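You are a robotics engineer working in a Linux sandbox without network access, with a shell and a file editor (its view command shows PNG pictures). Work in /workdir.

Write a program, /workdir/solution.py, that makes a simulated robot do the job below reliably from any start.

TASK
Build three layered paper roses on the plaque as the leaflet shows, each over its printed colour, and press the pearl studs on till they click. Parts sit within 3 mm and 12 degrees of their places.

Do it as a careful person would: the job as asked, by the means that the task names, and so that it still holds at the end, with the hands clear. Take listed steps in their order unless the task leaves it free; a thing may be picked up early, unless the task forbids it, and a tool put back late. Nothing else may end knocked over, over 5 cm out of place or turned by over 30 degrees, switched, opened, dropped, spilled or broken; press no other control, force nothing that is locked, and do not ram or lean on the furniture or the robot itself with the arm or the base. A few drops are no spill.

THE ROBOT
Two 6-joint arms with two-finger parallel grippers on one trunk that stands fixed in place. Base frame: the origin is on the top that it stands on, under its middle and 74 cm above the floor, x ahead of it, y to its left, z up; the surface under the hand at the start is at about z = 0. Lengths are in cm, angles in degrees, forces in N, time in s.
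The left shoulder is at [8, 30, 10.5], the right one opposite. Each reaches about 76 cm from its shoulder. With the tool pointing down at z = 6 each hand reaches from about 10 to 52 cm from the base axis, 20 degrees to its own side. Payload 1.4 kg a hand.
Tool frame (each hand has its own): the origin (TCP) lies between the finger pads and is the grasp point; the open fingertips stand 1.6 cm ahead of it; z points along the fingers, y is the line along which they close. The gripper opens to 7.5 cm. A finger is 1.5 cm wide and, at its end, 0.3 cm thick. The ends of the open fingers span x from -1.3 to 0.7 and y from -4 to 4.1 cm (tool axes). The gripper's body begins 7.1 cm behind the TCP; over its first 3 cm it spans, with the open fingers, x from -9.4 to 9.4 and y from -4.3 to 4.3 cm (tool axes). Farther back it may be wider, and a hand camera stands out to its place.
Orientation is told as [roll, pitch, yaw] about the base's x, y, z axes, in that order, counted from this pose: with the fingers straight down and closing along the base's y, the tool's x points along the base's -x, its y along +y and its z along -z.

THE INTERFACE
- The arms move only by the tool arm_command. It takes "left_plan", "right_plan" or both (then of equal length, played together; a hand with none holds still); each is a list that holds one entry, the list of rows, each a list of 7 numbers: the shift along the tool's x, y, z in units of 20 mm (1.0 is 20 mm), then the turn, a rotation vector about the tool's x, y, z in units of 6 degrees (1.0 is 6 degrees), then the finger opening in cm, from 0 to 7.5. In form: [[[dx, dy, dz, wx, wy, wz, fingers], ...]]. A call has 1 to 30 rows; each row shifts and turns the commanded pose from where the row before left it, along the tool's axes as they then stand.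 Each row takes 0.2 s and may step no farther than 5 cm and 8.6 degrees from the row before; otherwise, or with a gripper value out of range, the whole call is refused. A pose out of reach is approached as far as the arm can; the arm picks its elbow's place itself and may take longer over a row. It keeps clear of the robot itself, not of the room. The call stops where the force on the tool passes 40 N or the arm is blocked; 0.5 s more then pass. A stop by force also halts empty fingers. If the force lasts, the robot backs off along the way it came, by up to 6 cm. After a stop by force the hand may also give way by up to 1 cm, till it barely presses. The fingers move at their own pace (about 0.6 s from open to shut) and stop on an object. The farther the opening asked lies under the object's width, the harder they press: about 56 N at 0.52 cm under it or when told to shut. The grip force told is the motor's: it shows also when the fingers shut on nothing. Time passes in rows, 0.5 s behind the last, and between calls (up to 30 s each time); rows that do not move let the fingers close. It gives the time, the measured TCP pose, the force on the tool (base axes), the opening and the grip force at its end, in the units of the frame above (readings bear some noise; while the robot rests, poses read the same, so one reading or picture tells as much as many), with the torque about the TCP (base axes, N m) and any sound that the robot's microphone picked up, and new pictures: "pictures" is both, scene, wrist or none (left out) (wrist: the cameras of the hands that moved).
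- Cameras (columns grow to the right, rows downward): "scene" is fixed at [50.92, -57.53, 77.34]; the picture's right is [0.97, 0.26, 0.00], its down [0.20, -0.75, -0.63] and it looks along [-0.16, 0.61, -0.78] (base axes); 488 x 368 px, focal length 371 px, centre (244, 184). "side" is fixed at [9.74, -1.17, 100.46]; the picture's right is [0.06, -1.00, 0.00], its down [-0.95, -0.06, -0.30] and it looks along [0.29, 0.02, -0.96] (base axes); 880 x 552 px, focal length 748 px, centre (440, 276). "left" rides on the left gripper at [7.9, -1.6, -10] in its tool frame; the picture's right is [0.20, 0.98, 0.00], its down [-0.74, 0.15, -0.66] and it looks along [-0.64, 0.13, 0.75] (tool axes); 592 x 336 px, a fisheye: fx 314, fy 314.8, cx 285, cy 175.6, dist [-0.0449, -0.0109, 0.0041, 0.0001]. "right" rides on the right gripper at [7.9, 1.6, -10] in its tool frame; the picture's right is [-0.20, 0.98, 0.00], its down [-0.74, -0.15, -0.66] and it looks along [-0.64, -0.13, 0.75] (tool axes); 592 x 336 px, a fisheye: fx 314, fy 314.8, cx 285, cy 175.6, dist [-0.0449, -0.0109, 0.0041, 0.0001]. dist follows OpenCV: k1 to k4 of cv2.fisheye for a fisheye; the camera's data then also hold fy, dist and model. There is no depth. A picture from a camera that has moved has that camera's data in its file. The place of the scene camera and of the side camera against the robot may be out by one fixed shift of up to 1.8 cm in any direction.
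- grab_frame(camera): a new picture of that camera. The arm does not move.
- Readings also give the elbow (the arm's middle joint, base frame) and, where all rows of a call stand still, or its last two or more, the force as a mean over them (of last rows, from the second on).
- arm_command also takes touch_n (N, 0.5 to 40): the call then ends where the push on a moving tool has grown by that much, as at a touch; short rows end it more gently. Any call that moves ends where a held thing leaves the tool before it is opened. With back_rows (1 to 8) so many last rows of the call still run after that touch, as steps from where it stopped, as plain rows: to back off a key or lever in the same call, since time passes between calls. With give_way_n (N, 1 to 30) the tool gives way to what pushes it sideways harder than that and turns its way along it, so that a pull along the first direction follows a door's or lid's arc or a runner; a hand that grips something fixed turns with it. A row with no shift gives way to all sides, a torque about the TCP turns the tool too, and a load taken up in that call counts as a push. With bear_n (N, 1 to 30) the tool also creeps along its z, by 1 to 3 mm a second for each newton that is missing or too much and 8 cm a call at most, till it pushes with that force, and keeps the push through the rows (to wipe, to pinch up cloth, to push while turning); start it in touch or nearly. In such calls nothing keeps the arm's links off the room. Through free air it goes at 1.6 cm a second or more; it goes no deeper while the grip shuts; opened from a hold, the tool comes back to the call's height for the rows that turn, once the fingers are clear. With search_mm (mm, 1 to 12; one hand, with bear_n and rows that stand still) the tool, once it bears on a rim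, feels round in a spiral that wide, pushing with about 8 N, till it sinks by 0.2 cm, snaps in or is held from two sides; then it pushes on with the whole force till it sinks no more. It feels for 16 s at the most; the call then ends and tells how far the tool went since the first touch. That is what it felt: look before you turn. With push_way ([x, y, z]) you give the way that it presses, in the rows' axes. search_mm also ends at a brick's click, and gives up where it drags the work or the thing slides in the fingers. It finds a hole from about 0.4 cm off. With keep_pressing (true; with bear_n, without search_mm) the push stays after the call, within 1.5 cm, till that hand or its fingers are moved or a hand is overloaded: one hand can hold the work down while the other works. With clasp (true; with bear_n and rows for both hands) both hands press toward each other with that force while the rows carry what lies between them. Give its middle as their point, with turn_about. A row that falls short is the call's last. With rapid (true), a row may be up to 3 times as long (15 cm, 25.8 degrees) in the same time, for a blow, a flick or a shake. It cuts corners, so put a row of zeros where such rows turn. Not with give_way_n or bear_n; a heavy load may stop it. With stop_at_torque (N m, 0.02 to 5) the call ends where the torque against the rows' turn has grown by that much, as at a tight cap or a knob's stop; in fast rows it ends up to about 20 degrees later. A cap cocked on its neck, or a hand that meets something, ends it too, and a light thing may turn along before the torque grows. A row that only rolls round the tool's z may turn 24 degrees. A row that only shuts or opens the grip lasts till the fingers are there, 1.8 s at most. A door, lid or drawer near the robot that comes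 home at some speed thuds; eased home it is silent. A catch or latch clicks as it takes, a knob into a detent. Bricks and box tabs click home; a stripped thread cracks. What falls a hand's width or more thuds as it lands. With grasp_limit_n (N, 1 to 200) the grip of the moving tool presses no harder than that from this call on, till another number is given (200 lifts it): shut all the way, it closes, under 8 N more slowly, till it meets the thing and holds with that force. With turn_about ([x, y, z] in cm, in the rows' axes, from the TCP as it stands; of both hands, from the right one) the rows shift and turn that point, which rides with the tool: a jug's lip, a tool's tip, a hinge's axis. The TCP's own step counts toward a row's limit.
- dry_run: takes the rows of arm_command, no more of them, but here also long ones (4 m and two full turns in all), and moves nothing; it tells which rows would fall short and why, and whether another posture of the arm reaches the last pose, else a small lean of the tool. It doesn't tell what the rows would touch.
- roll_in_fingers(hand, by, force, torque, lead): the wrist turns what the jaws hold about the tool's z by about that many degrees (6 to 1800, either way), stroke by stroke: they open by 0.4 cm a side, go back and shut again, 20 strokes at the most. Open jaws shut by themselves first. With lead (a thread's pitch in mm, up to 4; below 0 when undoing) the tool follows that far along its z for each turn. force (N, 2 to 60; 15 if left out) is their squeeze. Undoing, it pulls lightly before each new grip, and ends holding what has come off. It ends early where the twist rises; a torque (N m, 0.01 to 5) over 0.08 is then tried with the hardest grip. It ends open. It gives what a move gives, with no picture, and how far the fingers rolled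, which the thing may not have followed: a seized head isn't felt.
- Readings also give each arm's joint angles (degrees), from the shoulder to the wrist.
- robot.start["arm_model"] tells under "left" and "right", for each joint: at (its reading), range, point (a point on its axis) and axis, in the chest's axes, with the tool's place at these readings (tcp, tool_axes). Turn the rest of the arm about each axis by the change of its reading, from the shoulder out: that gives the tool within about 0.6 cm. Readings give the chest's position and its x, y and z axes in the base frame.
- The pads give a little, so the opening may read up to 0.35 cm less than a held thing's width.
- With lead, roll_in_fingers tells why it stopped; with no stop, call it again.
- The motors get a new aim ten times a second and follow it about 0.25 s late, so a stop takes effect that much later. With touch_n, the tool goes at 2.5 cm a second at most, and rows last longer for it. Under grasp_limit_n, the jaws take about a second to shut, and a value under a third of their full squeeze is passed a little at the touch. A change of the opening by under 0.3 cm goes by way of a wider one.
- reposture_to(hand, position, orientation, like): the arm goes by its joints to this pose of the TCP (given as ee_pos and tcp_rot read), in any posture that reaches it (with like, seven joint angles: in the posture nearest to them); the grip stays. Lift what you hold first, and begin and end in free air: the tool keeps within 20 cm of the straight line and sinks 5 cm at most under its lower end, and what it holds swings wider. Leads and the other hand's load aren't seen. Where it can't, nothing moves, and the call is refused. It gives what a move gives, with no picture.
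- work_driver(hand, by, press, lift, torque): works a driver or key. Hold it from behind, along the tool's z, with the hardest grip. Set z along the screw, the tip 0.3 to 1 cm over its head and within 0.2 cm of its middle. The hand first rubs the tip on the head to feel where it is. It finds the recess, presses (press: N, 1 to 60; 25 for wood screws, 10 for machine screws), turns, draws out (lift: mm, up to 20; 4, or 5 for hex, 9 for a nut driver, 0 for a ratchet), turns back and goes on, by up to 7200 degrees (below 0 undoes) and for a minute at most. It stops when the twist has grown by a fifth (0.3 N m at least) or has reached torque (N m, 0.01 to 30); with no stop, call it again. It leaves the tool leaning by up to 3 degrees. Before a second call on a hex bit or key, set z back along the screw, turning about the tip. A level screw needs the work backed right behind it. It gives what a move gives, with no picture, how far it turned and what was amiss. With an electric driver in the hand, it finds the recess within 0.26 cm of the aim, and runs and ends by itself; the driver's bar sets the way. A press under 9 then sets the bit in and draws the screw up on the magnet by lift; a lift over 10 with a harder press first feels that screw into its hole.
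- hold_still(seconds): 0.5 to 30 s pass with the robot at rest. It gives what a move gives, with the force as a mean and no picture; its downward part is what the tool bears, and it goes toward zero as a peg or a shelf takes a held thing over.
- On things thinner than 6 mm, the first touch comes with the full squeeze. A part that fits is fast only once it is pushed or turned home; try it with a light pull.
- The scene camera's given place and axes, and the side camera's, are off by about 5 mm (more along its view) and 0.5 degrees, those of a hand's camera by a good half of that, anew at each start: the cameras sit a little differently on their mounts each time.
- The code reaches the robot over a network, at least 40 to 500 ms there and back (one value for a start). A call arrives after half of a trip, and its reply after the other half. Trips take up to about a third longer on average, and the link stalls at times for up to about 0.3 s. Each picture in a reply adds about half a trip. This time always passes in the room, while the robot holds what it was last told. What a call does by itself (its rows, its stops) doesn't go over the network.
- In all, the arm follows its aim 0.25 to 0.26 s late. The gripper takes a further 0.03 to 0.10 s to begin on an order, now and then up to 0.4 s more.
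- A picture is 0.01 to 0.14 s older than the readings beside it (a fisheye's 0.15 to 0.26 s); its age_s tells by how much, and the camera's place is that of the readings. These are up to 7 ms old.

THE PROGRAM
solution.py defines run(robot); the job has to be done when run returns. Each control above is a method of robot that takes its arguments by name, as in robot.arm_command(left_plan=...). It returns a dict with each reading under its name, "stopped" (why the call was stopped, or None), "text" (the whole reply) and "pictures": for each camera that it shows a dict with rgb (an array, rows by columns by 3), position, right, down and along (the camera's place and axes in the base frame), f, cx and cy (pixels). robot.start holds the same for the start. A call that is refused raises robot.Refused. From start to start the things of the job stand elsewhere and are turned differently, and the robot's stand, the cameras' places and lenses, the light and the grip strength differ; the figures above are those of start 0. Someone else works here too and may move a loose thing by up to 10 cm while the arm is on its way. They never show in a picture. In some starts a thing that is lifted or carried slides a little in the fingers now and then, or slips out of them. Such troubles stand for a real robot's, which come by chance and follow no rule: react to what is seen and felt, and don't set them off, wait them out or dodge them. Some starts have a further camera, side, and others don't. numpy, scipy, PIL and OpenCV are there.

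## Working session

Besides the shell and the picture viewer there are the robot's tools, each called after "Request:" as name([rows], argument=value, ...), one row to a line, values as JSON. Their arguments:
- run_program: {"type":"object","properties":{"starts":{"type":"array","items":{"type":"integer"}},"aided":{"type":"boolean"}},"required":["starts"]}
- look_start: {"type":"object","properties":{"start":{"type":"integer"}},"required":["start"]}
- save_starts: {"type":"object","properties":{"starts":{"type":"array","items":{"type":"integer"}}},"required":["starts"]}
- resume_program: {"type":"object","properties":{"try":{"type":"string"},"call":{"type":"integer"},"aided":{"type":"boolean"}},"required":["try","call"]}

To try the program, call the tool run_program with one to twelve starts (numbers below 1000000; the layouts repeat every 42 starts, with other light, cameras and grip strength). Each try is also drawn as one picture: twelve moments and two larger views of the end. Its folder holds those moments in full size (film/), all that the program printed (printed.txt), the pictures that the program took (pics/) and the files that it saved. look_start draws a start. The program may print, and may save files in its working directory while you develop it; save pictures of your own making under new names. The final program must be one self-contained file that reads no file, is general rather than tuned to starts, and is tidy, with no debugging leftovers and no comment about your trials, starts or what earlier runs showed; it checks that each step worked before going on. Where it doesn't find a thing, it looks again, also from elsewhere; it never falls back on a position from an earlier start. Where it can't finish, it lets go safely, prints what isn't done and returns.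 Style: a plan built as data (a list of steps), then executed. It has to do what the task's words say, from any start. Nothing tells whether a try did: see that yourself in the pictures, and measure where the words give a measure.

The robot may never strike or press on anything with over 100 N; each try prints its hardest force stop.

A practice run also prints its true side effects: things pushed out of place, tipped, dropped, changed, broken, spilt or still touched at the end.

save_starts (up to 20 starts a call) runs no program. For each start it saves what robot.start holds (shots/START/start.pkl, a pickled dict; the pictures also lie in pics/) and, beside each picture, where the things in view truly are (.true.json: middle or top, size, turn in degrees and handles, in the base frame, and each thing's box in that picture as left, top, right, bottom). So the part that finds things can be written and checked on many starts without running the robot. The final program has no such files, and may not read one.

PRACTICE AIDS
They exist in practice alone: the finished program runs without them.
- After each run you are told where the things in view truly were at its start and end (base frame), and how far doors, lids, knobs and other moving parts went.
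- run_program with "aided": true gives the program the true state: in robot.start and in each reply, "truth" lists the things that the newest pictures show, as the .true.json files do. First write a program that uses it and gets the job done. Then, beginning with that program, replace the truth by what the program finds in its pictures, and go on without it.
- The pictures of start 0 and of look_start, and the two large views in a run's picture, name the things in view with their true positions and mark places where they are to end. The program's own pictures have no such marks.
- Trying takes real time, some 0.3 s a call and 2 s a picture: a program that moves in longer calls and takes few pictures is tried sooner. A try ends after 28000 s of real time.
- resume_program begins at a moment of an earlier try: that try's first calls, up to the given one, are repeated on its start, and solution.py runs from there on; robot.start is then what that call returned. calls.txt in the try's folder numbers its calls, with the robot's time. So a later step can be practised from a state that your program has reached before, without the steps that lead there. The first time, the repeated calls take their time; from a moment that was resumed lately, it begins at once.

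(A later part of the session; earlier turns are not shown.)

```bash
cd /workdir && cat show.py show2.py dev.py | head -120; sed -n 1,206p src/c_parts.py
```

```text
from dev import *
d=glob.glob('runs/'+sys.argv[1])[0];A,V,LOG=replay(d);mode=sys.argv[2];T=[]
want=lambda n:any((int(a.split('-')[0])<=n<=int(a.split('-')[-1])) for a in sys.argv[3:])
for v in V:
    if not want(v.n): continue
    pts=[]
    for k,t,G in v.log.get('fits',[]):
        px=v.lens.pixels(carry(G,SHAPES[k].corners));pts.append(((SHAPES[k].outline(px)[0]@px)[::2],(255,0,0)))
    if 'plaque' in v.log:
        pts.append((v.lens.pixels(carry(v.log['plaque'],np.r_[border_points()[0][::2],[[*p,PIN_HEIGHT] for p in PINS.values()]])),(0,0,255)))
    x,y=np.round(v.lens.pixels(carry(inverse(v.arm.mount),Z*1.8))).astype(int);rgb=v.rgb.clip(0,255)
    im=crop(rgb,0,0,592,336,1,.8,0,pts) if mode=='f' else crop(rgb,x-49,y-49,x+49,y+49,3,.7,0,pts) if mode=='z' else crop(rgb,x-98,max(0,y-98),x+98,y+98,1.5,.7,0,pts)
    cv2.putText(im,str(v.n),(3,14),0,.5,(0,0,255));T.append(im)
mont(T,3 if mode=='f' else 6,'tmp/m.png')
from dev import *
# show2.py RUN:n,n RUN:n ... : frames (first at or after n) with the room's edges drawn
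T=[]
for arg in sys.argv[1:]:
    r,ns=arg.split(':');ns=list(map(int,ns.split(',')));A,V,LOG=replay('runs/'+r,lambda n:any(m<=n<m+8 for m in ns))
    room=Room.__new__(Room);room.__dict__=[l['room'] for l in LOG if 'room' in l][0]
    room.trays=[t if not isinstance(t,tuple) else t[0]@pose(turn(Z*np.pi/2*np.argmax(t[1]))) for t in room.trays]
    for m in ns:
        v=[v for v in V if v.n>=m][0];old=room.trays;room.trays=[fit_tray(v,t) for t in room.trays];print(m,[offset(a,b)[[0,1,5]] for a,b in zip(old,room.trays)]);E=room.edges();E=E[carry(inverse(v.frame),E)[:,2]>3]
        pts=[(v.pixels(E[::2]),(0,0,255))]
        for k,t,G in v.log.get('fits',[]):
            px=v.lens.pixels(carry(G,SHAPES[k].corners));pts.append(((SHAPES[k].outline(px)[0]@px)[::2],(255,0,0)))
        im=crop(v.rgb.clip(0,255),0,0,592,336,1,.8,0,pts);cv2.putText(im,r[4:]+' %d'%v.n,(3,14),0,.5,(0,0,255));T.append(im)
mont(T,3,'tmp/m.png')
import glob,pickle,json,sys,os,time
for f in sorted(glob.glob('src/*.py')): exec(compile(open(f).read(),f,'exec'))
from mont import mont
np.set_printoptions(precision=3,suppress=True,linewidth=200)
def looks(d):
    LOG,s=pickle.load(open(d+'/log.pkl','rb'))
    L=[l for l in LOG if 'look' in l]
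    for l in L: l['pic']=l['look']['pictures'][l['arm']]
    return L,s
def readpose(r,n): return pose(Rotation.from_euler('xyz',r[n+'_tcp_rot'],degrees=True).as_matrix()@TOOL_DOWN,r[n+'_ee_pos'])
def crop(rgb,x0,y0,x1,y1,s,gamma=1,grid=0,pts=()):
    im=(255*(rgb[y0:y1,x0:x1,::-1]/255.)**gamma).astype(np.uint8)
    im=cv2.resize(im,None,fx=s,fy=s,interpolation=cv2.INTER_CUBIC)
    if grid:
        for x in range(-(-x0//grid)*grid,x1,grid):
            for y in range(-(-y0//grid)*grid,y1,grid):
                cv2.drawMarker(im,(int((x-x0+.5)*s),int((y-y0+.5)*s)),(0,0,255),0,5)
                cv2.putText(im,str(y),(0,int((y-y0+.5)*s)),0,.35,(255,0,0))
            cv2.putText(im,str(x),(int((x-x0+.5)*s)-10,10),0,.35,(255,0,0))
    for P,col in pts:
        for p in np.reshape(P,(-1,2)):
            if np.isfinite(p).all() and abs(p).max()<3000: cv2.circle(im,(int(((p[0]-x0+.5)*s-.5)*16),int(((p[1]-y0+.5)*s-.5)*16)),16 if s>1.5 else 8,col,-1,cv2.LINE_AA,4)
    return im
class Rb: pass
def replay(d,want=None):
    """views of a run, with the final mount, balance and calibration"""
    LOG,s=pickle.load(open(d+'/log.pkl','rb'));rb=Rb();rb.start=s;A={n:Arm(rb,n) for n in ('left','right')};V=[]
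    A['left'].partner,A['right'].partner=A['right'],A['left']
    for l in LOG:
        if 'frame' in l: a=A[l['arm']];a.mount,a.balance,a.error=l['mount'],l['balance'],l['error'] if len(l['error'])>20 else np.r_[l['error'][6:9],np.zeros(9),l['error'][:6],np.zeros(5)]
    for i,l in enumerate(LOG):
        if 'left_ee_pos' in l['r']: last=l['r']
        if 'joints' in l and (want is None or want(i+1)):
            a=A[l['arm']];a.partner.note(last);v=View(l['r']['pictures'][a.name]);v.joints,v.width,v.partner_joints=l['joints'],l['width'],a.partner.joints;a.develop(v);v.log=l;v.arm=a;v.n=i+1;v.truth=l['r'].get('truth',[]);V.append(v)
    return A,V,LOG
def plaque_of(V):
    for v in V[12:]+V:
        f=find_plaque(v,spot_plaque(v,dict.fromkeys(PINS,0)),PINS,scatter(2,.07,.1),(12,8,4,2))
        if f: P=v.frame@f[0];return pose(turn(Z*heading(P)),[*P[:2,3],PLAQUE_TOP])
def kt(name):
    k=[k for k in SHAPES if k in name]
    if not k or 'block' in name: return None,None
    k=k[0];return k,{'leaf':'green','stud':'pearl'}.get(k) or name.split()[1]
def tile(v,k,t,F,size=220,zoom=.6):
    px=v.lens.pixels(carry(F,SHAPES[k].corners));c=(px.min(0)+px.max(0))/2;s=int(np.ptp(px,axis=0).max()*zoom)+4;c=np.round(c)
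    im=cv2.resize(cv2.getRectSubPix(np.clip(255*(v.rgb/255)**.7,0,255).astype(np.uint8)[...,::-1].copy(),(2*s+1,2*s+1),tuple(c)),(size,size),interpolation=cv2.INTER_CUBIC)
    w,n=SHAPES[k].outline(px);_,e,_,_=match_outline(v,SHAPES[k],t,F,2)
    h=find_hole(v,F) if k!='stud' else None
    for P,col in ((w@px,(255,0,0)),(e,(0,0,255)),(v.lens.pixels(carry(F,[Z*HUB_HEIGHT])),(255,255,0)),([] if h is None else [h],(0,0,255))):
        for p in P: cv2.circle(im,tuple(int(x) for x in ((p-c+s+.5)*size/(2*s+1)-.5)*16),10,col,-1,cv2.LINE_AA,4)
    return im


# ---------------------------------------------------------------- the parts

# Hue, hue spread and least saturation of each paper colour.
TINTS = {"pink": (338, 24, 0.2), "yellow": (44, 17, 0.36), "purple": (270, 24, 0.2), "green": (112, 30, 0.25)}
HUB_RADIUS, HUB_HEIGHT, HOLE_RADIUS = 0.75, 0.45, 0.16


def tinted(colours, tint):
    """Which of these colours are the paper of this tint."""
    hue, strength, value = np.moveaxis(cv2.cvtColor(colours.astype(np.float32), cv2.COLOR_RGB2HSV), -1, 0)
    if tint == "pearl":
        warm = colours[..., 0] > 0.96 * colours[..., 2]
        return warm & (abs(greenness(colours) - 0.022) < 0.062) & (strength < 0.18) & (value > 45)
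    middle, spread, least = TINTS[tint]
    return (abs(wrap(hue - middle, 360)) < spread) & (strength > least) & (strength * value > 11)


def greenness(colours):
    return 1 - (colours[..., 0] + colours[..., 2] + 2) / (2 * colours[..., 1] + 2)


def saturation(colours):
    return 1 - colours.min(-1) / np.maximum(colours.max(-1), 1)


def ring(radius, height, count=24):
    angles = np.linspace(0, 2 * np.pi, count, endpoint=False)
    return np.c_[radius * np.cos(angles), radius * np.sin(angles), np.full(count, height)]


class Shape:
    """A part's outline as convex pieces. Its frame lies under the hub, with x along one lobe.

    rim holds each lobe's free edge, inside some points well within the outline, and solid points all over the part.
    """

    def __init__(self, lobes, edge):
        self.lobes, self.edge = lobes, np.array(edge)
        self.radius, self.height = self.edge[:, 0].max(), self.edge[:, -1].max()
        self.period, self.middle = 2 * np.pi / (lobes or 36), Z * self.height / 2
        if lobes:
            lobe = np.r_[self.edge[:0:-1] * [1, -1, 1], self.edge]
            paper = np.array([lobe @ turn(Z * self.period * k) for k in range(lobes)])
            pieces = [*paper, ring(HUB_RADIUS, HUB_HEIGHT)]
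            covered = 0 if lobes == 2 else len(edge) - 5
            self.rim = ndimage.zoom(paper[:, covered:len(lobe) - covered], (1, 1.93, 1), order=1)
            self.inside = (0.7 * self.rim[:, ::4] + 0.15 * self.rim.mean(1, keepdims=True)).reshape(-1, 3) + 0.05 * Z
            self.solid = np.concatenate([*pieces, *paper * [1, 0.4, 1], ring(HUB_RADIUS, 0)])
        else:
            pieces = [np.concatenate([ring(*level) for level in edge])]
            self.inside, self.solid = self.middle + 0.45 * np.array([X, Y, Z, -X, -Y]), pieces[0]
        self.corners = np.concatenate(pieces)
        self.pieces = np.split(np.arange(len(self.corners)), np.cumsum([len(piece) for piece in pieces])[:-1])

    def bottom(self, frame):
        return carry(frame, self.solid)[:, 2].min()

    def hulls(self, pixels):
        return [piece[cv2.convexHull(pixels[piece].astype(np.float32), returnPoints=False)[:, 0]]
                for piece in self.pieces]

    def draw(self, canvas, pixels):
        for hull in self.hulls(pixels):
            cv2.fillConvexPoly(canvas, np.round(pixels[hull] * 8).astype(np.int32), 1, shift=3)
        return canvas

    def outline(self, pixels):
        """Points on the silhouette, as weights of the corners, with their outward normals."""
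        weights, normals, picks = [], [], np.eye(len(pixels))
        for hull in self.hulls(pixels):
            following = np.roll(hull, -1)
            sides = pixels[following] - pixels[hull]
            run = np.r_[0, np.cumsum(norm(sides, axis=1))]
            share, side = np.modf(np.interp(np.arange(0, run[-1] - 0.1, 2), run, np.arange(len(run))))
            side = side.astype(int)
            weights += list(picks[hull[side]] * (1 - share[:, None]) + picks[following[side]] * share[:, None])
            normals += list(unit(sides[side, ::-1] * [1, -1]))
        weights, normals = np.reshape(weights, (-1, len(pixels))), np.reshape(normals, (-1, 2))
        corner = pixels.min(0) - 5
        covered = self.draw(np.zeros((2 * np.ptp(pixels, axis=0)[::-1] + 20).astype(int), np.uint8),
                            2 * (pixels - corner))
        outer = np.ones(len(weights), bool)
        for distance in (1.2, 2.5):
            probe = np.round(2 * (weights @ pixels + distance * normals - corner)).astype(int)
            outer &= covered[probe[:, 1], probe[:, 0]] == 0
        return weights[outer], normals[outer]


# Half the edge of one lobe from its tip inward; for the stud, radius and height along its side.
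SHAPES = {
    "leaf": Shape(2, [(3.63, 0, 0.73), (3.3, 0.4, 0.67), (2.94, 0.74, 0.62), (2.55, 1.02, 0.57), (2.16, 1.19, 0.53),
                      (1.73, 1.24, 0.48), (1.29, 1.12, 0.46), (0.86, 0.82, 0.44), (0.48, 0.36, 0.45)]),
    "large": Shape(5, [(2.83, 0, 1.63), (2.79, 0.46, 1.62), (2.72, 0.88, 1.54), (2.55, 1.29, 1.37), (2.25, 1.5, 1.14),
                       (1.89, 1.5, 0.92), (1.46, 1.32, 0.74), (1.0, 0.85, 0.59), (0.55, 0.4, 0.44)]),
    "medium": Shape(5, [(2.17, 0, 1.53), (2.14, 0.35, 1.51), (2.09, 0.67, 1.44), (1.98, 0.99, 1.28),
                        (1.75, 1.15, 1.05), (1.43, 1.18, 0.79), (0.83, 0.8, 0.48), (0.4, 0.5, 0.4)]),
    "small": Shape(5, [(1.56, 0, 1.24), (1.55, 0.23, 1.23), (1.52, 0.45, 1.17), (1.45, 0.66, 1.05),
                       (1.3, 0.8, 0.87), (1.08, 0.83, 0.66), (0.68, 0.64, 0.44), (0.4, 0.5, 0.4)]),
    "stud": Shape(0, [(0.53, 0), (0.66, 0.2), (0.7, 0.45), (0.68, 0.85), (0.53, 1.17), (0.25, 1.42)]),
}


def attitudes(shape):
    """Rotations that turn a shape every way, about ten degrees apart; the upright one first."""
    spins = np.arange(0, shape.period - 0.01, 12 * DEG)
    angles = [(2.4 * k, np.arccos(1 - k / 200), spin) for k in range(401) for spin in spins]
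    return Rotation.from_euler("ZYZ", angles).as_matrix()


def find_hole(view, frame):
    """The pixel of the hole's middle in a part at this pose in the camera frame, or None."""
    steps = np.linspace(-0.45, 0.45, 37)
    spots = np.dstack([*np.meshgrid(steps, steps), np.full((37, 37), HUB_HEIGHT)])
    pixels = view.lens.pixels(carry(frame, spots))
    if not view.shows(pixels).all():
        return None
    colours, disc = view.sample(pixels), norm(spots[..., :2], axis=2) < 0.45
    paper = np.median(colours[disc], axis=0)
    chroma = paper - paper.mean()
    gone = np.clip(1 - colours @ chroma / max(chroma @ chroma, 1), 0, 1) * disc
    labels, count = ndimage.label(gone > 0.5)
    if not count:
        return None
    hole = labels == np.bincount(labels[labels > 0]).argmax()
    size = np.sqrt(hole.sum() / np.pi) * (steps[1] - steps[0]) / HOLE_RADIUS
    middle = spots[hole].mean(0)
    if not 0.65 < size < 1.3 or norm(spots[hole] - middle, axis=1).max() > 1.35 * size * HOLE_RADIUS:
        return None
    return view.lens.pixels(carry(frame, middle))


def hole_shift(view, frame):
    """How far the plainest spot on the hub of a part (camera frame) lies from where its hole should be."""
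    steps = np.linspace(-0.9, 0.9, 37)
    spots = np.dstack([*np.meshgrid(steps, steps), np.full((37, 37), HUB_HEIGHT)])
    colours, radius = view.sample(view.lens.pixels(carry(frame, spots))), norm(spots[..., :2], axis=2)
    odd = norm(colours - ndimage.median_filter(colours, (15, 15, 1)), axis=2) / colours.mean()
    spot = ndimage.gaussian_filter(np.sqrt(odd), 2) - ndimage.gaussian_filter(np.sqrt(odd), 5)
    return radius.flat[np.argmax(spot * (radius < 0.65) * (1 - radius / 2))]


def rim_support(view, shape, frame):
    """How well a picture's edges follow the rim of a part (camera frame), and its turn from that pose."""
    light = np.log(cv2.GaussianBlur(view.rgb, (0, 0), 0.8) + 10)
    slopes = [np.gradient(light, axis=axis) for axis in (1, 0)]
    shifts = np.array(list(itertools.product(np.arange(-3, 3.1, 0.75), repeat=2)))
    scores = []
    for angle in np.arange(-shape.period / 2, shape.period / 2, 2 * DEG) if shape.lobes else [0]:
        pixels = view.lens.pixels(carry(frame @ pose(turn(Z * angle)), shape.corners))
        weights, normals = shape.outline(pixels)
        shown = view.shows(weights @ pixels)
        grid = (weights @ pixels)[shown, None] + shifts
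        across = sum(view.sample(grid, image) * normals[shown, k, None, None] for k, image in enumerate(slopes))
        scores.append((np.tanh(norm(across, axis=2) / 0.06).sum(0).max() / max(shown.sum(), len(shown) / 2), angle))
    return max(scores)


def match_outline(view, shape, tint, frame, reach):
    """Corner weights, found pixels and normals of the silhouette, and how many of its points are in view."""
    def paper_to_other(colours):
        inside, outside = beside(colours, -2), beside(colours, 2)
        if tint != "pearl":
            return norm(slope(colours), axis=2) / 2.5 * (tinted(inside, tint) & ~tinted(outside, tint))
        change = norm(slope(colours / colours.mean(2, keepdims=True).clip(1), 1), axis=2) / 0.012
        grey = (saturation(inside) < 0.45) & (saturation(outside) > saturation(inside) - 0.06)
        return np.hypot(change, slope(colours.mean(2)) / 5) * grey

    pixels = view.lens.pixels(carry(frame, shape.corners))
    weights, normals = shape.outline(np.clip(pixels, -200, 800))
    shift, found = view.search(weights @ pixels, normals, reach, paper_to_other)
    edges = weights @ pixels + normals * shift[:, None]
    return weights[found], edges[found], normals[found], view.shows(weights @ pixels).sum()


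def fit_part(view, kind, tint, expected, spread, reaches):
    """Fits a part's pose in the camera frame to its silhouette and its hole.

    spread is the covariance of a step from the expected pose. A seventh unknown lets the silhouette swell, as
    blur makes it. Gives the pose, its new spread and the share of the visible outline that was found.
    """
    shape, step = SHAPES[kind], np.zeros(7)
    stiffness = np.linalg.inv(np.linalg.cholesky(block_diag(spread, 0.5 ** 2)))
    for reach in reaches:
        weights, edges, normals, visible = match_outline(view, shape, tint, nudged(expected, step), reach)
        points = weights @ shape.corners
        hole = find_hole(view, nudged(expected, step)) if shape.lobes and reach < 4 else None
        if hole is not None:
            points, edges = np.r_[points, [Z * HUB_HEIGHT] * 16], np.r_[edges, [hole] * 16]
            normals = np.r_[normals, np.tile(np.eye(2), (8, 1))]
        outer = np.arange(len(points)) < len(weights)

        def misfit(x):
            return ((view.lens.pixels(carry(nudged(expected, x), points)) - edges) * normals).sum(1) + x[6] * outer

        step, information = robust_fit(misfit, step, max(0.7, reach / 4), lambda x: stiffness @ x, 3)
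    share = (abs(misfit(step)[outer]) < 1).sum() / max(visible, 12)
    return nudged(expected, step), np.linalg.inv(information)[:6, :6], share


def patches(view, tint, least=20):
    """The pixels of each connected patch of this tint."""
    mask = tinted(cv2.GaussianBlur(view.rgb, (0, 0), 0.9), tint).astype(np.uint8) & view.free
    count, labels, stats, _ = cv2.connectedComponentsWithStats(cv2.morphologyEx(mask, cv2.MORPH_OPEN, np.ones((3, 3))))
    return [np.argwhere(labels == k)[:, ::-1] for k in range(1, count) if least <= stats[k, 4] < 30000]
```

```bash
cd /workdir && rm -f tmp/m.png && python show.py 034_start53 m 708-783 1250-1263 && for s in 40 41 56 59 64 65 66 67 68 69 58; do echo "== $s"; sed -n '/MOUNT stud pink/,$p' runs/034_start$s/trace.txt | grep -B3 "has shifted" | grep held | cut -c1-90 | head -9; done
```

```text
== 40
#766     held [ 0.09 -0.02  2.12] lean 2 z 4.37 0.85 1.26
#769     held [ 0.20 -0.05  1.87] lean 3 z 3.99 0.9 1.26
== 41
#898     held [ 0.05 -0.03  2.38] lean 0 z 4.78 0.86 1.22
#901     held [ 0.14 -0.05  2.17] lean 2 z 4.14 1.0 1.22
#1032     held [ 0.06  0.06  2.24] lean 1 z 4.83 0.82 1.22
#1036     held [ 0.22  0.09  1.94] lean 1 z 4.33 0.91 1.22
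== 56
== 59
== 64
== 65
#954     held [ 0.10  0.03  2.29] lean 1 z 4.65 0.96 1.24
#958     held [ 0.20  0.05  2.08] lean 0 z 4.72 0.96 1.24
#1647     held [ 0.08  0.01  2.55] lean 1 z 4.72 0.73 1.24
== 66
#1006     held [ 0.05  0.02  2.27] lean 1 z 4.63 0.9 1.25
#1009     held [ 0.18  0.04  2.00] lean 3 z 4.24 0.9 1.25
#1385     held [ 0.16  0.03  2.23] lean 1 z 4.50 0.95 1.23
#1388     held [ 0.28  0.05  1.97] lean 2 z 4.23 0.95 1.23
#1580     held [ 0.06  0.00  2.51] lean 0 z 4.56 0.77 1.23
#1584     held [ 0.14  0.04  2.26] lean 1 z 4.70 1.0 1.23
#1631     held [ 0.06 -0.01  2.31] lean 1 z 4.51 0.86 1.25
#1635     held [ 0.16  0.01  2.08] lean 3 z 4.01 0.65 1.25
== 67
== 68
== 69
== 58
```

View /workdir/tmp/m.png

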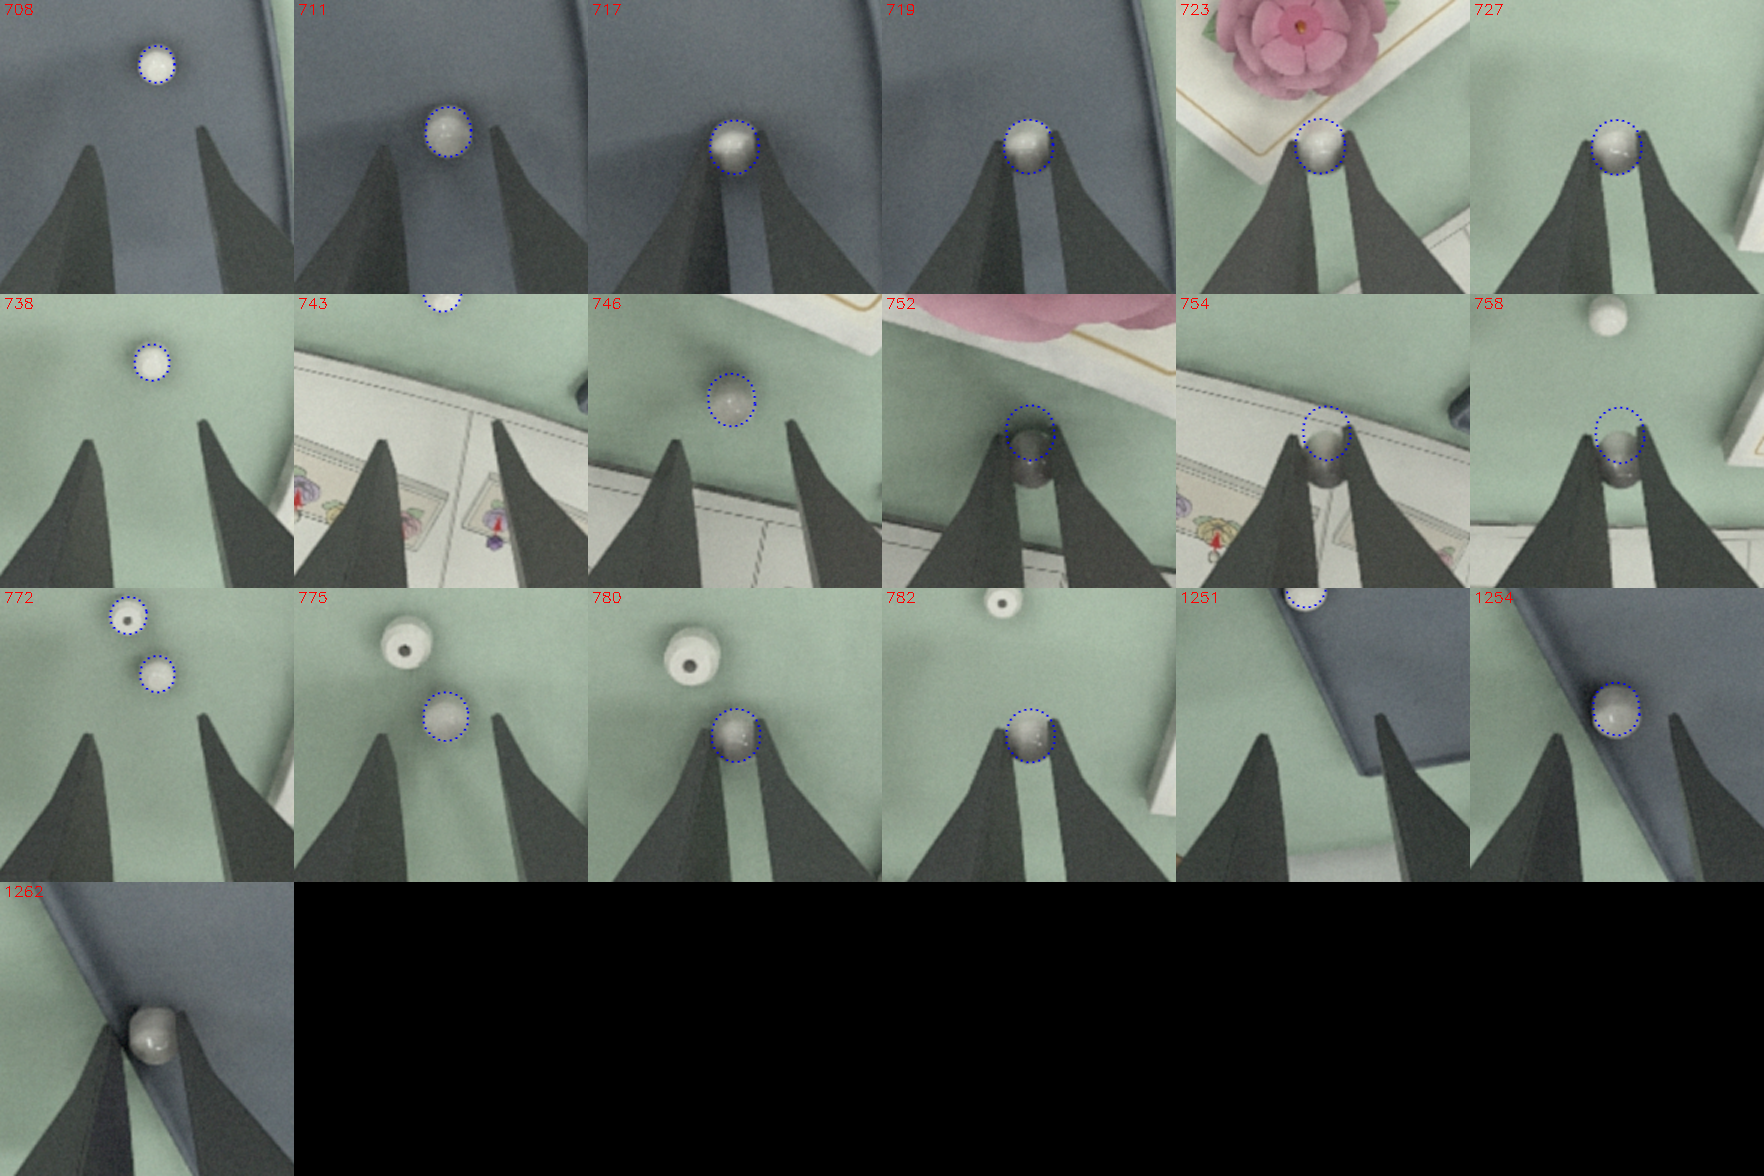

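```bash
cd /workdir && for s in 40 56 64 68; do echo "== $s"; sed -n '/MOUNT stud pink/,$p' runs/034_start$s/trace.txt | grep -v " rim \|  down\|held\|tip\|clues\|=>\|SECURE\|pressed\|snap\|over\|follow" | sed 's/array//; s/  */ /g; s/stud pearl//' | cut -c1-120 | head -52; done
```

```text
== 40
#724 MOUNT stud pink
#725 choose left cost 0.0 tilt 0 spin 13 direct 1 1.4 [45.88 19.66 -0.01] lean 0
#730 choose left cost 0.3 tilt 0 spin -63 direct 1 1.4 [ 49.74 21.29 0.00] lean 0
#735 choose left cost 0.3 tilt 0 spin -63 direct 1 1.4 [ 49.89 20.95 0.01] lean 0
#769 !! sight_pin it has shifted in the fingers
#781 set down [ 33.88 37.96 0.40] tool lean 1 part lean 2 [ 16.00 15.00 96.00 70.00 0.00 5.00] None
#782 choose left cost 0.0 tilt 0 spin 5 direct 1 1.4 [ 33.88 37.96 0.40] lean 0
#787 choose left cost 0.0 tilt -0 spin 4 direct 1 1.4 [ 33.89 37.98 0.41] lean 0
#855 MOUNT stud yellow
#856 choose left cost 0.0 tilt 0 spin 10 direct 1 1.4 [22.33 9.21 -0.01] lean 0
#861 dry_run ["left hand would fall short: row 9, 10, 11, 12, 13, 14, 15, 16, 17, 18, 19, 20, 21, 22, 23, 24, 25, 26, 27
#862 dry_run ["left hand would fall short: row 9, 10, 11, 12, 13, 14, 15, 16, 17, 18, 19, 20, 21, 22, 23, 24, 25, 26, 27
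#863 dry_run ["left hand would fall short: row 9, 10, 11, 12, 13, 14, 15, 16, 17, 18, 19, 20, 21, 22, 23, 24, 25, 26, 27
#864 dry_run ["left hand would fall short: row 9, 10, 11, 12, 13, 14, 15, 16, 17, 18, 19, 20, 21, 22, 23, 24, 25, 26, 27
#865 dry_run ["left hand would fall short: row 9, 10, 11, 12, 13, 14, 15, 16, 17, 18, 19, 20, 21, 22, 23, 24, 25, 26, 27
#866 dry_run ["left hand would fall short: row 9, 10, 11, 12, 13, 14, 15, 16, 17, 18, 19, 20, 21, 22, 23, 24, 25, 26, 27
#867 dry_run ["left hand would fall short: row 9, 10, 11, 12, 13, 14, 15, 16, 17, 18, 19, 20, 21, 22, 23, 24, 25, 26, 27
#868 dry_run ["left hand would fall short: row 9, 10, 11, 12, 13, 14, 15, 16, 17, 18, 19, 20, 21, 22, 23, 24, 25, 26, 27
#869 dry_run ["left hand would fall short: row 9, 10, 11, 12, 13, 14, 15, 16, 17, 18, 19, 20, 21, 22, 23, 24, 25, 26, 27
#870 dry_run ["left hand would fall short: row 9, 10, 11, 12, 13, 14, 15, 16, 17, 18, 19, 20, 21, 22, 23, 24, 25, 26, 27
#871 dry_run ["left hand would fall short: row 9, 10, 11, 12, 13, 14, 15, 16, 17, 18, 19, 20, 21, 22, 23, 24, 25, 26, 27
#872 dry_run ["left hand would fall short: row 9, 10, 11, 12, 13, 14, 15, 16, 17, 18, 19, 20, 21, 22, 23, 24, 25, 26, 27
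#873 dry_run ["left hand would fall short: row 9, 10, 11, 12, 13, 14, 15, 16, 17, 18, 19, 20, 21, 22, 23, 24, 25, 26, 27
#874 dry_run ["left hand would fall short: row 9, 10, 11, 12, 13, 14, 15, 16, 17, 18, 19, 20, 21, 22, 23, 24, 25, 26, 27
#875 dry_run ["left hand would fall short: row 9, 10, 11, 12, 13, 14, 15, 16, 17, 18, 19, 20, 21, 22, 23, 24, 25, 26, 27
#876 dry_run ["left hand would fall short: row 9, 10, 11, 12, 13, 14, 15, 16, 17, 18, 19, 20, 21, 22, 23, 24, 25, 26, 27
#877 dry_run ["left hand would fall short: row 9, 10, 11, 12, 13, 14, 15, 16, 17, 18, 19, 20, 21, 22, 23, 24, 25, 26, 27
#878 dry_run ["left hand would fall short: row 9, 10, 11, 12, 13, 14, 15, 16, 17, 18, 19, 20, 21, 22, 23, 24, 25, 26, 27
#879 dry_run ["left hand would fall short: row 9, 10, 11, 12, 13, 14, 15, 16, 17, 18, 19, 20, 21, 22, 23, 24, 25, 26, 27
#880 dry_run ["left hand would fall short: row 9, 10, 11, 12, 13, 14, 15, 16, 17, 18, 19, 20, 21, 22, 23, 24, 25, 26, 27
#881 dry_run ["left hand would fall short: row 9, 10, 11, 12, 13, 14, 15, 16, 17, 18, 19, 20, 21, 22, 23, 24, 25, 26, 27
#882 dry_run ["left hand would fall short: row 9, 10, 11, 12, 13, 14, 15, 16, 17, 18, 19, 20, 21, 22, 23, 24, 25, 26, 27
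#883 dry_run ["left hand would fall short: row 9, 10, 11, 12, 13, 14, 15, 16, 17, 18, 19, 20, 21, 22, 23, 24, 25, 26, 27
#884 dry_run ["left hand would fall short: row 9, 10, 11, 12, 13, 14, 15, 16, 17, 18, 19, 20, 21, 22, 23, 24, 25, 26, 27
#885 dry_run ["left hand would fall short: row 9, 10, 11, 12, 13, 14, 15, 16, 17, 18, 19, 20, 21, 22, 23, 24, 25, 26, 27
#889 dry_run ["right hand would fall short: row 9, 10, 11, 12, 13, 14, 15, 16, 17, 18, 19, 20, 21, 22, 23, 24, 25, 26, 2
#890 dry_run ["right hand would fall short: row 10, 11, 12, 13, 14, 15, 16, 17, 18, 19, 20, 21, 22, 23, 24, 25, 26, 27, 
#891 dry_run ["right hand would fall short: row 9, 10, 11, 12, 13, 14, 15, 16, 17, 18, 19, 20, 21, 22, 23, 24, 25, 26, 2
#892 dry_run ["right hand would fall short: row 10, 11, 12, 13, 14, 15, 16, 17, 18, 19, 20, 21, 22, 23, 24, 25, 26, 27, 
#893 dry_run ["right hand would fall short: row 9, 10, 11, 12, 13, 14, 15, 16, 17, 18, 19, 20, 21, 22, 23, 24, 25, 26, 2
#894 dry_run ["right hand would fall short: row 9, 10, 11, 12, 13, 14, 15, 16, 17, 18, 19, 20, 21, 22, 23, 24, 25, 26, 2
#895 dry_run ["right hand would fall short: row 10, 11, 12, 13, 14, 15, 16, 17, 18, 19, 20, 21, 22, 23, 24, 25, 26, 27, 
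#896 dry_run ["right hand would fall short: row 9, 10, 11, 12, 13, 14, 15, 16, 17, 18, 19, 20, 21, 22, 23, 24, 25, 26, 2
#897 dry_run ["right hand would fall short: row 10, 11, 12, 13, 14, 15, 16, 17, 18, 19, 20, 21, 22, 23, 24, 25, 26, 27, 
#898 dry_run ["right hand would fall short: row 9, 10, 11, 12, 13, 14, 15, 16, 17, 18, 19, 20, 21, 22, 23, 24, 25, 26, 2
#899 dry_run ["right hand would fall short: row 9, 10, 11, 12, 13, 14, 15, 16, 17, 18, 19, 20, 21, 22, 23, 24, 25, 26, 2
#900 dry_run ["left hand would fall short: row 10, 11, 12, 13, 14, 15, 16, 17, 18, 19, 20, 21, 22, 23, 24, 25, 26, 27, 2
#901 dry_run ["right hand would fall short: row 9, 10, 11, 12, 13, 14, 15, 16, 17, 18, 19, 20, 21, 22, 23, 24, 25, 26, 2
#902 dry_run ["right hand would fall short: row 9, 10, 11, 12, 13, 14, 15, 16, 17, 18, 19, 20, 21, 22, 23, 24, 25, 26, 2
#903 dry_run ["right hand would fall short: row 9, 10, 11, 12, 13, 14, 15, 16, 17, 18, 19, 20, 21, 22, 23, 24, 25, 26, 2
#904 dry_run ["right hand would fall short: row 10, 11, 12, 13, 14, 15, 16, 17, 18, 19, 20, 21, 22, 23, 24, 25, 26, 27, 
#905 dry_run ["right hand would fall short: row 9, 10, 11, 12, 13, 14, 15, 16, 17, 18, 19, 20, 21, 22, 23, 24, 25, 26, 2
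== 56
#749 MOUNT stud pink
#750 choose right cost 0.0 tilt 0 spin 9 direct 1 1.4 [24.75 -9.55 0.00] lean 0
#755 choose right cost 0.0 tilt 0 spin 10 direct 1 1.4 [25.35 -9.87 0.00] lean 0
#809 MOUNT stud yellow
#810 choose right cost 0.1 tilt 0 spin 32 direct 1 1.4 [ 47.01 -13.09 0.00] lean 0
#815 choose right cost 0.3 tilt 10 spin -3 direct 1 1.4 [ 24.25 -22.89 0.00] lean 0
#820 dry_run ["right hand would fall short: row 8, 9, 10, 11, 12, 13, 14, 15, 16, 17, 18, 19, 20, 21, 22, 23, 24, 25, 26
#824 choose left cost 22.9 tilt -36 spin -4 direct 0 1.4 [ 49.92 72.98 0.00] lean 0
#828 search  [ 49.92 72.98 0.00]
#840 EXAMINE  [ 49.92 72.98 0.00] -> None None
#853 EXAMINE  [ -0.48 -27.92 0.00] -> None None
#877 EXAMINE  [ 24.25 -22.89 0.00] -> (([ 24.20, -22.80, 0.71]), 109, True, False) None
#882 choose right cost 15.9 tilt -77 spin -47 direct 0 1.5 [ 23.84 -22.23 0.94] lean 109
#887 choose right cost 16.0 tilt -77 spin -47 direct 0 1.5 [ 23.89 -22.18 0.94] lean 109
#910 set down [ 39.49 -37.95 0.40] tool lean 43 part lean 33 [-23.00 -6.00 125.00 28.00 27.00 33.00] None
#911 choose right cost 0.0 tilt 0 spin 11 direct 1 1.4 [ 39.49 -37.95 0.40] lean 0
#915 search  [ 39.49 -37.95 0.40]
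#931 EXAMINE  [ 39.49 -37.95 0.40] -> (([ 39.41, -37.52, 1.11]), 81, True, False) None
#932 choose right cost 5.7 tilt 53 spin 30 direct 0 1.5 [ 40.07 -37.29 1.00] lean 81
#937 choose right cost 5.7 tilt 53 spin 30 direct 0 1.5 [ 40.42 -37.49 1.00] lean 81
#959 set down [ 36.12 -40.14 0.40] tool lean 41 part lean 13 [-42.00 32.00 89.00 82.00 34.00 -54.00] None
#960 choose right cost 0.0 tilt 0 spin -3 direct 1 1.4 [ 36.12 -40.14 0.40] lean 0
#964 search  [ 36.12 -40.14 0.40]
#980 EXAMINE  [ 36.12 -40.14 0.40] -> (([ 35.78, -41.07, 1.11]), 89, True, False) None
#981 choose right cost 9.4 tilt 61 spin 13 direct 0 1.5 [ 36.49 -41.14 1.09] lean 89
#986 choose right cost 9.1 tilt 61 spin 13 direct 0 1.5 [ 36.74 -41.29 1.09] lean 89
#1008 set down [ 36.12 -40.32 0.40] tool lean 42 part lean 21 [-42.00 32.00 89.00 83.00 34.00 -53.00] None
#1009 choose right cost 0.0 tilt 0 spin -4 direct 1 1.4 [ 36.12 -40.32 0.40] lean 0
#1013 search  [ 36.12 -40.32 0.40]
#1029 EXAMINE  [ 36.12 -40.32 0.40] -> (([ 36.09, -41.33, 1.11]), 74, True, False) None
#1030 choose right cost 4.1 tilt -52 spin -49 direct 0 1.5 [ 36.01 -40.65 0.92] lean 74
#1035 choose right cost 4.1 tilt -52 spin -49 direct 0 1.5 [ 35.96 -40.80 0.92] lean 74
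#1057 set down [ 40.05 -38.03 0.40] tool lean 43 part lean 8 [-23.00 -5.00 124.00 27.00 27.00 33.00] None
#1058 choose right cost 0.0 tilt 0 spin 10 direct 1 1.4 [ 40.05 -38.03 0.40] lean 0
#1063 choose right cost 0.0 tilt 0 spin 9 direct 1 1.4 [ 39.58 -38.02 0.41] lean 0
#1138 MOUNT stud purple
#1138 search  [ 35.68 -14.39 1.60]
#1154 EXAMINE  [ 47.01 -13.09 0.00] -> (([ 46.39, -12.94, 1.02]), 0, True, False) None
#1155 choose right cost 3.1 tilt 0 spin 32 direct 0 1.5 [ 46.39 -12.94 0.31] lean 0
#1160 choose right cost 3.1 tilt 0 spin 32 direct 0 1.5 [ 46.14 -12.99 0.31] lean 0
#1180 set down [ 36.05 -37.98 0.40] tool lean 1 part lean 2 [-15.00 18.00 91.00 70.00 -0.00 -7.00] None
#1181 choose right cost 0.0 tilt 0 spin -7 direct 1 1.4 [ 36.05 -37.98 0.40] lean 0
#1186 choose right cost 0.0 tilt -0 spin -7 direct 1 1.4 [ 36.20 -38.19 0.41] lean 0
== 64
#743 MOUNT stud pink
#744 dry_run ["right hand would fall short: row 21, 22, 23, 24, 25 (row 21: the arm would meet the robot's body; short b
#745 choose right cost 4.7 tilt 32 spin -8 direct 0 1.4 [ 12.52 -21.00 -0.01] lean 0
#750 dry_run ["right hand would fall short: row 22, 23, 24, 25 (row 22: the arm would meet the robot's body; short by 1.
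#751 dry_run ["right hand would fall short: row 22, 23, 24, 25 (row 22: the arm would meet the robot's body; short by 1.
#752 dry_run ["right hand would fall short: row 21, 22, 23, 24, 25 (row 21: the arm would meet the robot's body; short b
#753 choose right cost 5.3 tilt 32 spin -16 direct 0 1.4 [ 12.47 -21.07 0.01] lean 0
#774 set down [ 21.99 2.12 0.00] tool lean 32 part lean 3 [ 82.00 35.00 76.00 83.00 -28.00 51.00] None
#779 choose left cost 0.0 tilt 0 spin 5 direct 1 1.4 [ 21.99 2.12 0.00] lean 0
#784 choose left cost 0.0 tilt 0 spin 5 direct 1 1.4 [ 22.01 2.17 0.00] lean 0
#824 MOUNT stud yellow
#828 choose right cost 1.9 tilt 10 spin 0 direct 1 1.4 [ 18.07 -41.52 0.00] lean 0
#833 choose right cost 15.9 tilt -20 spin 1 direct 0 1.4 [ 51.62 -32.84 0.41] lean 0
#838 choose right cost 15.0 tilt -20 spin 1 direct 0 1.4 [ 51.58 -32.67 0.42] lean 0
#858 set down [22.00 -4.18 -0.00] tool lean 19 part lean 1 [ 58.00 -1.00 112.00 48.00 2.00 -1.00] None
#859 choose right cost 0.0 tilt 0 spin -1 direct 1 1.4 [22.00 -4.18 -0.00] lean 0
#864 choose right cost 0.0 tilt 0 spin -1 direct 1 1.4 [21.88 -4.15 0.01] lean 0
#934 MOUNT stud purple
#935 dry_run ["right hand would fall short: row 9, 10, 11, 12, 13, 14, 15, 16, 17, 18, 19, 20, 21, 22, 23, 24, 25, 26, 2
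#936 dry_run ["right hand would fall short: row 9, 10, 11, 12, 13, 14, 15, 16, 17, 18, 19, 20, 21, 22, 23, 24, 25, 26, 2
#937 dry_run ["right hand would fall short: row 9, 10, 11, 12, 13, 14, 15, 16, 17, 18, 19, 20, 21, 22, 23, 24, 25, 26, 2
#938 dry_run ["right hand would fall short: row 8, 9, 10, 11, 12, 13, 14, 15, 16, 17, 18, 19, 20, 21, 22, 23, 24, 25, 26
#939 dry_run ["right hand would fall short: row 9, 10, 11, 12, 13, 14, 15, 16, 17, 18, 19, 20, 21, 22, 23, 24, 25, 26, 2
#940 dry_run ["right hand would fall short: row 9, 10, 11, 12, 13, 14, 15, 16, 17, 18, 19, 20, 21, 22, 23, 24, 25, 26, 2
#941 dry_run ["right hand would fall short: row 9, 10, 11, 12, 13, 14, 15, 16, 17, 18, 19, 20, 21, 22, 23, 24, 25, 26, 2
#942 dry_run ["right hand would fall short: row 9, 10, 11, 12, 13, 14, 15, 16, 17, 18, 19, 20, 21, 22, 23, 24, 25, 26, 2
#943 dry_run ["right hand would fall short: row 8, 9, 10, 11, 12, 13, 14, 15, 16, 17, 18, 19, 20, 21, 22, 23, 24, 25, 26
#944 dry_run ["right hand would fall short: row 9, 10, 11, 12, 13, 14, 15, 16, 17, 18, 19, 20, 21, 22, 23, 24, 25, 26, 2
#945 dry_run ["right hand would fall short: row 8, 9, 10, 11, 12, 13, 14, 15, 16, 17, 18, 19, 20, 21, 22, 23, 24, 25, 26
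#946 dry_run ["right hand would fall short: row 8, 9, 10, 11, 12, 13, 14, 15, 16, 17, 18, 19, 20, 21, 22, 23, 24, 25, 26
#947 dry_run ["right hand would fall short: row 9, 10, 11, 12, 13, 14, 15, 16, 17, 18, 19, 20, 21, 22, 23, 24, 25, 26, 2
#948 dry_run ["right hand would fall short: row 9, 10, 11, 12, 13, 14, 15, 16, 17, 18, 19, 20, 21, 22, 23, 24, 25, 26, 2
#949 dry_run ["right hand would fall short: row 9, 10, 11, 12, 13, 14, 15, 16, 17, 18, 19, 20, 21, 22, 23, 24, 25, 26, 2
#950 dry_run ["right hand would fall short: row 8, 9, 10, 11, 12, 13, 14, 15, 16, 17, 18, 19, 20, 21, 22, 23, 24, 25, 26
#951 dry_run ["right hand would fall short: row 9, 10, 11, 12, 13, 14, 15, 16, 17, 18, 19, 20, 21, 22, 23, 24, 25, 26, 2
#952 dry_run ["right hand would fall short: row 9, 10, 11, 12, 13, 14, 15, 16, 17, 18, 19, 20, 21, 22, 23, 24, 25, 26, 2
#953 dry_run ["right hand would fall short: row 9, 10, 11, 12, 13, 14, 15, 16, 17, 18, 19, 20, 21, 22, 23, 24, 25, 26, 2
#954 dry_run ["right hand would fall short: row 9, 10, 11, 12, 13, 14, 15, 16, 17, 18, 19, 20, 21, 22, 23, 24, 25, 26, 2
#955 dry_run ["right hand would fall short: row 8, 9, 10, 11, 12, 13, 14, 15, 16, 17, 18, 19, 20, 21, 22, 23, 24, 25, 26
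#956 dry_run ["right hand would fall short: row 9, 10, 11, 12, 13, 14, 15, 16, 17, 18, 19, 20, 21, 22, 23, 24, 25, 26, 2
#957 dry_run ["right hand would fall short: row 8, 9, 10, 11, 12, 13, 14, 15, 16, 17, 18, 19, 20, 21, 22, 23, 24, 25, 26
#958 dry_run ["right hand would fall short: row 8, 9, 10, 11, 12, 13, 14, 15, 16, 17, 18, 19, 20, 21, 22, 23, 24, 25, 26
#959 dry_run ["right hand would fall short: row 9, 10, 11, 12, 13, 14, 15, 16, 17, 18, 19, 20, 21, 22, 23, 24, 25, 26, 2
#960 dry_run ["right hand would fall short: row 8, 9, 10, 11, 12, 13, 14, 15, 16, 17, 18, 19, 20, 21, 22, 23, 24, 25, 26
#961 dry_run ["right hand would fall short: row 9, 10, 11, 12, 13, 14, 15, 16, 17, 18, 19, 20, 21, 22, 23, 24, 25, 26, 2
#962 dry_run ["right hand would fall short: row 8, 9, 10, 11, 12, 13, 14, 15, 16, 17, 18, 19, 20, 21, 22, 23, 24, 25, 26
#963 dry_run ["right hand would fall short: row 8, 9, 10, 11, 12, 13, 14, 15, 16, 17, 18, 19, 20, 21, 22, 23, 24, 25, 26
#964 dry_run ["right hand would fall short: row 8, 9, 10, 11, 12, 13, 14, 15, 16, 17, 18, 19, 20, 21, 22, 23, 24, 25, 26
#965 dry_run ["right hand would fall short: row 9, 10, 11, 12, 13, 14, 15, 16, 17, 18, 19, 20, 21, 22, 23, 24, 25, 26, 2
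#966 dry_run ["right hand would fall short: row 8, 9, 10, 11, 12, 13, 14, 15, 16, 17, 18, 19, 20, 21, 22, 23, 24, 25, 26
#971 dry_run ["left hand would fall short: row 10, 11, 12, 13, 14, 15, 16, 17, 18, 19, 20, 21, 22, 23, 24, 25, 26, 27, 2
#972 dry_run ["left hand would fall short: row 10, 11, 12, 13, 14, 15, 16, 17, 18, 19, 20, 21, 22, 23, 24, 25, 26, 27, 2
== 68
#900 MOUNT stud pink
#901 choose right cost 0.4 tilt -0 spin 6 direct 1 1.4 [ 33.58 -24.70 0.40] lean 0
#906 choose right cost 0.4 tilt -0 spin 6 direct 1 1.4 [ 33.51 -24.76 0.40] lean 0
#974 MOUNT stud yellow
#975 choose right cost 0.3 tilt 0 spin -51 direct 1 1.4 [25.75 -2.86 0.00] lean 0
#983 dry_run ["left hand would fall short: row 9, 10, 11, 12, 13, 14, 15, 16, 17, 18, 19, 20, 21, 22, 23, 24, 25, 26, 27
#984 dry_run ["left hand would fall short: row 9, 10, 11, 12, 13, 14, 15, 16, 17, 18, 19, 20, 21, 22, 23, 24, 25, 26, 27
#985 choose left cost 14.3 tilt -28 spin 28 direct 0 1.4 [ 25.13 83.12 0.00] lean 0
#990 dry_run ["left hand would fall short: row 10, 11, 12, 13, 14, 15, 16, 17, 18, 19, 20, 21, 22, 23, 24, 25, 26, 27, 2
#994 dry_run ["right hand would fall short: row 10, 11, 12, 13, 14, 15, 16, 17, 18, 19, 20, 21, 22, 23, 24, 25, 26, 27, 
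#995 dry_run ["left hand would fall short: row 10, 11, 12, 13, 14, 15, 16, 17, 18, 19, 20, 21, 22, 23, 24, 25, 26, 27, 2
#996 dry_run ["right hand would fall short: row 10, 11, 12, 13, 14, 15, 16, 17, 18, 19, 20, 21, 22, 23, 24, 25, 26, 27, 
#997 dry_run ["left hand would fall short: row 10, 11, 12, 13, 14, 15, 16, 17, 18, 19, 20, 21, 22, 23, 24, 25, 26, 27, 2
#997 search  [-5.09 5.85 -0.01]
#999 dry_run ["right hand would fall short: row 5 (row 5: the arm would meet the robot's body; short by 19.1 cm and 31.0
#1000 dry_run ["right hand would fall short: row 10, 11, 12, 13, 14, 15 (row 10: the arm would meet the robot's body; sh
#1003 dry_run ["right hand would fall short: row 10, 11, 12, 13, 14, 15 (row 10: the arm would meet the robot's body; sh
#1004 dry_run ["right hand would fall short: row 5 (row 5: the arm would meet the robot's body; short by 19.0 cm and 31.
#1005 !! travel the right arm has no way there
#1005 search  [-5.09 5.85 -0.01]
#1019 EXAMINE  [ 55.13 15.84 0.00] -> None None
#1033 EXAMINE  [ 25.13 83.12 0.00] -> None None
#1049 EXAMINE  [-0.52 26.89 0.00] -> None None
#1065 EXAMINE  [25.75 -2.86 0.00] -> (([25.66, -3.24, 0.94]), 0, True, False) None
#1066 choose right cost 3.2 tilt 0 spin -51 direct 0 1.5 [25.66 -3.24 0.23] lean 0
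#1071 choose right cost 3.4 tilt 0 spin -51 direct 0 1.5 [25.71 -3.34 0.23] lean 0
#1090 set down [22.08 -4.09 0.00] tool lean 0 part lean 2 [60.00 15.00 94.00 67.00 -1.00 -2.00] None
#1091 choose right cost 0.0 tilt 0 spin -2 direct 1 1.4 [22.08 -4.09 0.00] lean 0
#1095 search  [22.08 -4.09 0.00]
#1122 EXAMINE  [22.08 -4.09 0.00] -> (([ 23.90, 1.72, 0.71]), 123, True, False) None
#1123 choose left cost 31.1 tilt 72 spin -98 direct 0 1.5 [ 23.31 1.61 1.10] lean 123
#1128 choose left cost 34.3 tilt 68 spin -93 direct 0 1.5 [ 23.01 1.16 1.10] lean 123
#1150 set down [19.35 1.72 -0.00] tool lean 41 part lean 64 [-89.00 31.00 88.00 81.00 34.00 -44.00] None
#1154 choose right cost 0.0 tilt 0 spin 7 direct 1 1.4 [19.35 1.72 -0.00] lean 0
#1162 dry_run ["left hand would fall short: row 9, 10, 11, 12, 13, 14, 15, 16, 17, 18, 19, 20, 21, 22, 23, 24, 25, 26, 2
#1163 dry_run ["left hand would fall short: row 9, 10, 11, 12, 13, 14, 15, 16, 17, 18, 19, 20, 21, 22, 23, 24, 25, 26, 2
#1164 dry_run ["left hand would fall short: row 9, 10, 11, 12, 13, 14, 15, 16, 17, 18, 19, 20, 21, 22, 23, 24, 25, 26, 2
#1165 dry_run ["left hand would fall short: row 9, 10, 11, 12, 13, 14, 15, 16, 17, 18, 19, 20, 21, 22, 23, 24, 25, 26, 2
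#1166 dry_run ["left hand would fall short: row 9, 10, 11, 12, 13, 14, 15, 16, 17, 18, 19, 20, 21, 22, 23, 24, 25, 26, 2
#1167 dry_run ["left hand would fall short: row 9, 10, 11, 12, 13, 14, 15, 16, 17, 18, 19, 20, 21, 22, 23, 24, 25, 26, 2
#1168 dry_run ["left hand would fall short: row 9, 10, 11, 12, 13, 14, 15, 16, 17, 18, 19, 20, 21, 22, 23, 24, 25, 26, 2
#1169 dry_run ["left hand would fall short: row 9, 10, 11, 12, 13, 14, 15, 16, 17, 18, 19, 20, 21, 22, 23, 24, 25, 26, 2
#1170 dry_run ["left hand would fall short: row 9, 10, 11, 12, 13, 14, 15, 16, 17, 18, 19, 20, 21, 22, 23, 24, 25, 26, 2
#1171 dry_run ["left hand would fall short: row 9, 10, 11, 12, 13, 14, 15, 16, 17, 18, 19, 20, 21, 22, 23, 24, 25, 26, 2
#1172 dry_run ["left hand would fall short: row 9, 10, 11, 12, 13, 14, 15, 16, 17, 18, 19, 20, 21, 22, 23, 24, 25, 26, 2
#1173 dry_run ["left hand would fall short: row 9, 10, 11, 12, 13, 14, 15, 16, 17, 18, 19, 20, 21, 22, 23, 24, 25, 26, 2
#1174 dry_run ["left hand would fall short: row 9, 10, 11, 12, 13, 14, 15, 16, 17, 18, 19, 20, 21, 22, 23, 24, 25, 26, 2
#1175 dry_run ["left hand would fall short: row 9, 10, 11, 12, 13, 14, 15, 16, 17, 18, 19, 20, 21, 22, 23, 24, 25, 26, 2
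#1176 dry_run ["left hand would fall short: row 9, 10, 11, 12, 13, 14, 15, 16, 17, 18, 19, 20, 21, 22, 23, 24, 25, 26, 2
#1177 dry_run ["left hand would fall short: row 9, 10, 11, 12, 13, 14, 15, 16, 17, 18, 19, 20, 21, 22, 23, 24, 25, 26, 2
#1178 dry_run ["left hand would fall short: row 9, 10, 11, 12, 13, 14, 15, 16, 17, 18, 19, 20, 21, 22, 23, 24, 25, 26, 2
#1179 dry_run ["left hand would fall short: row 9, 10, 11, 12, 13, 14, 15, 16, 17, 18, 19, 20, 21, 22, 23, 24, 25, 26, 2
```

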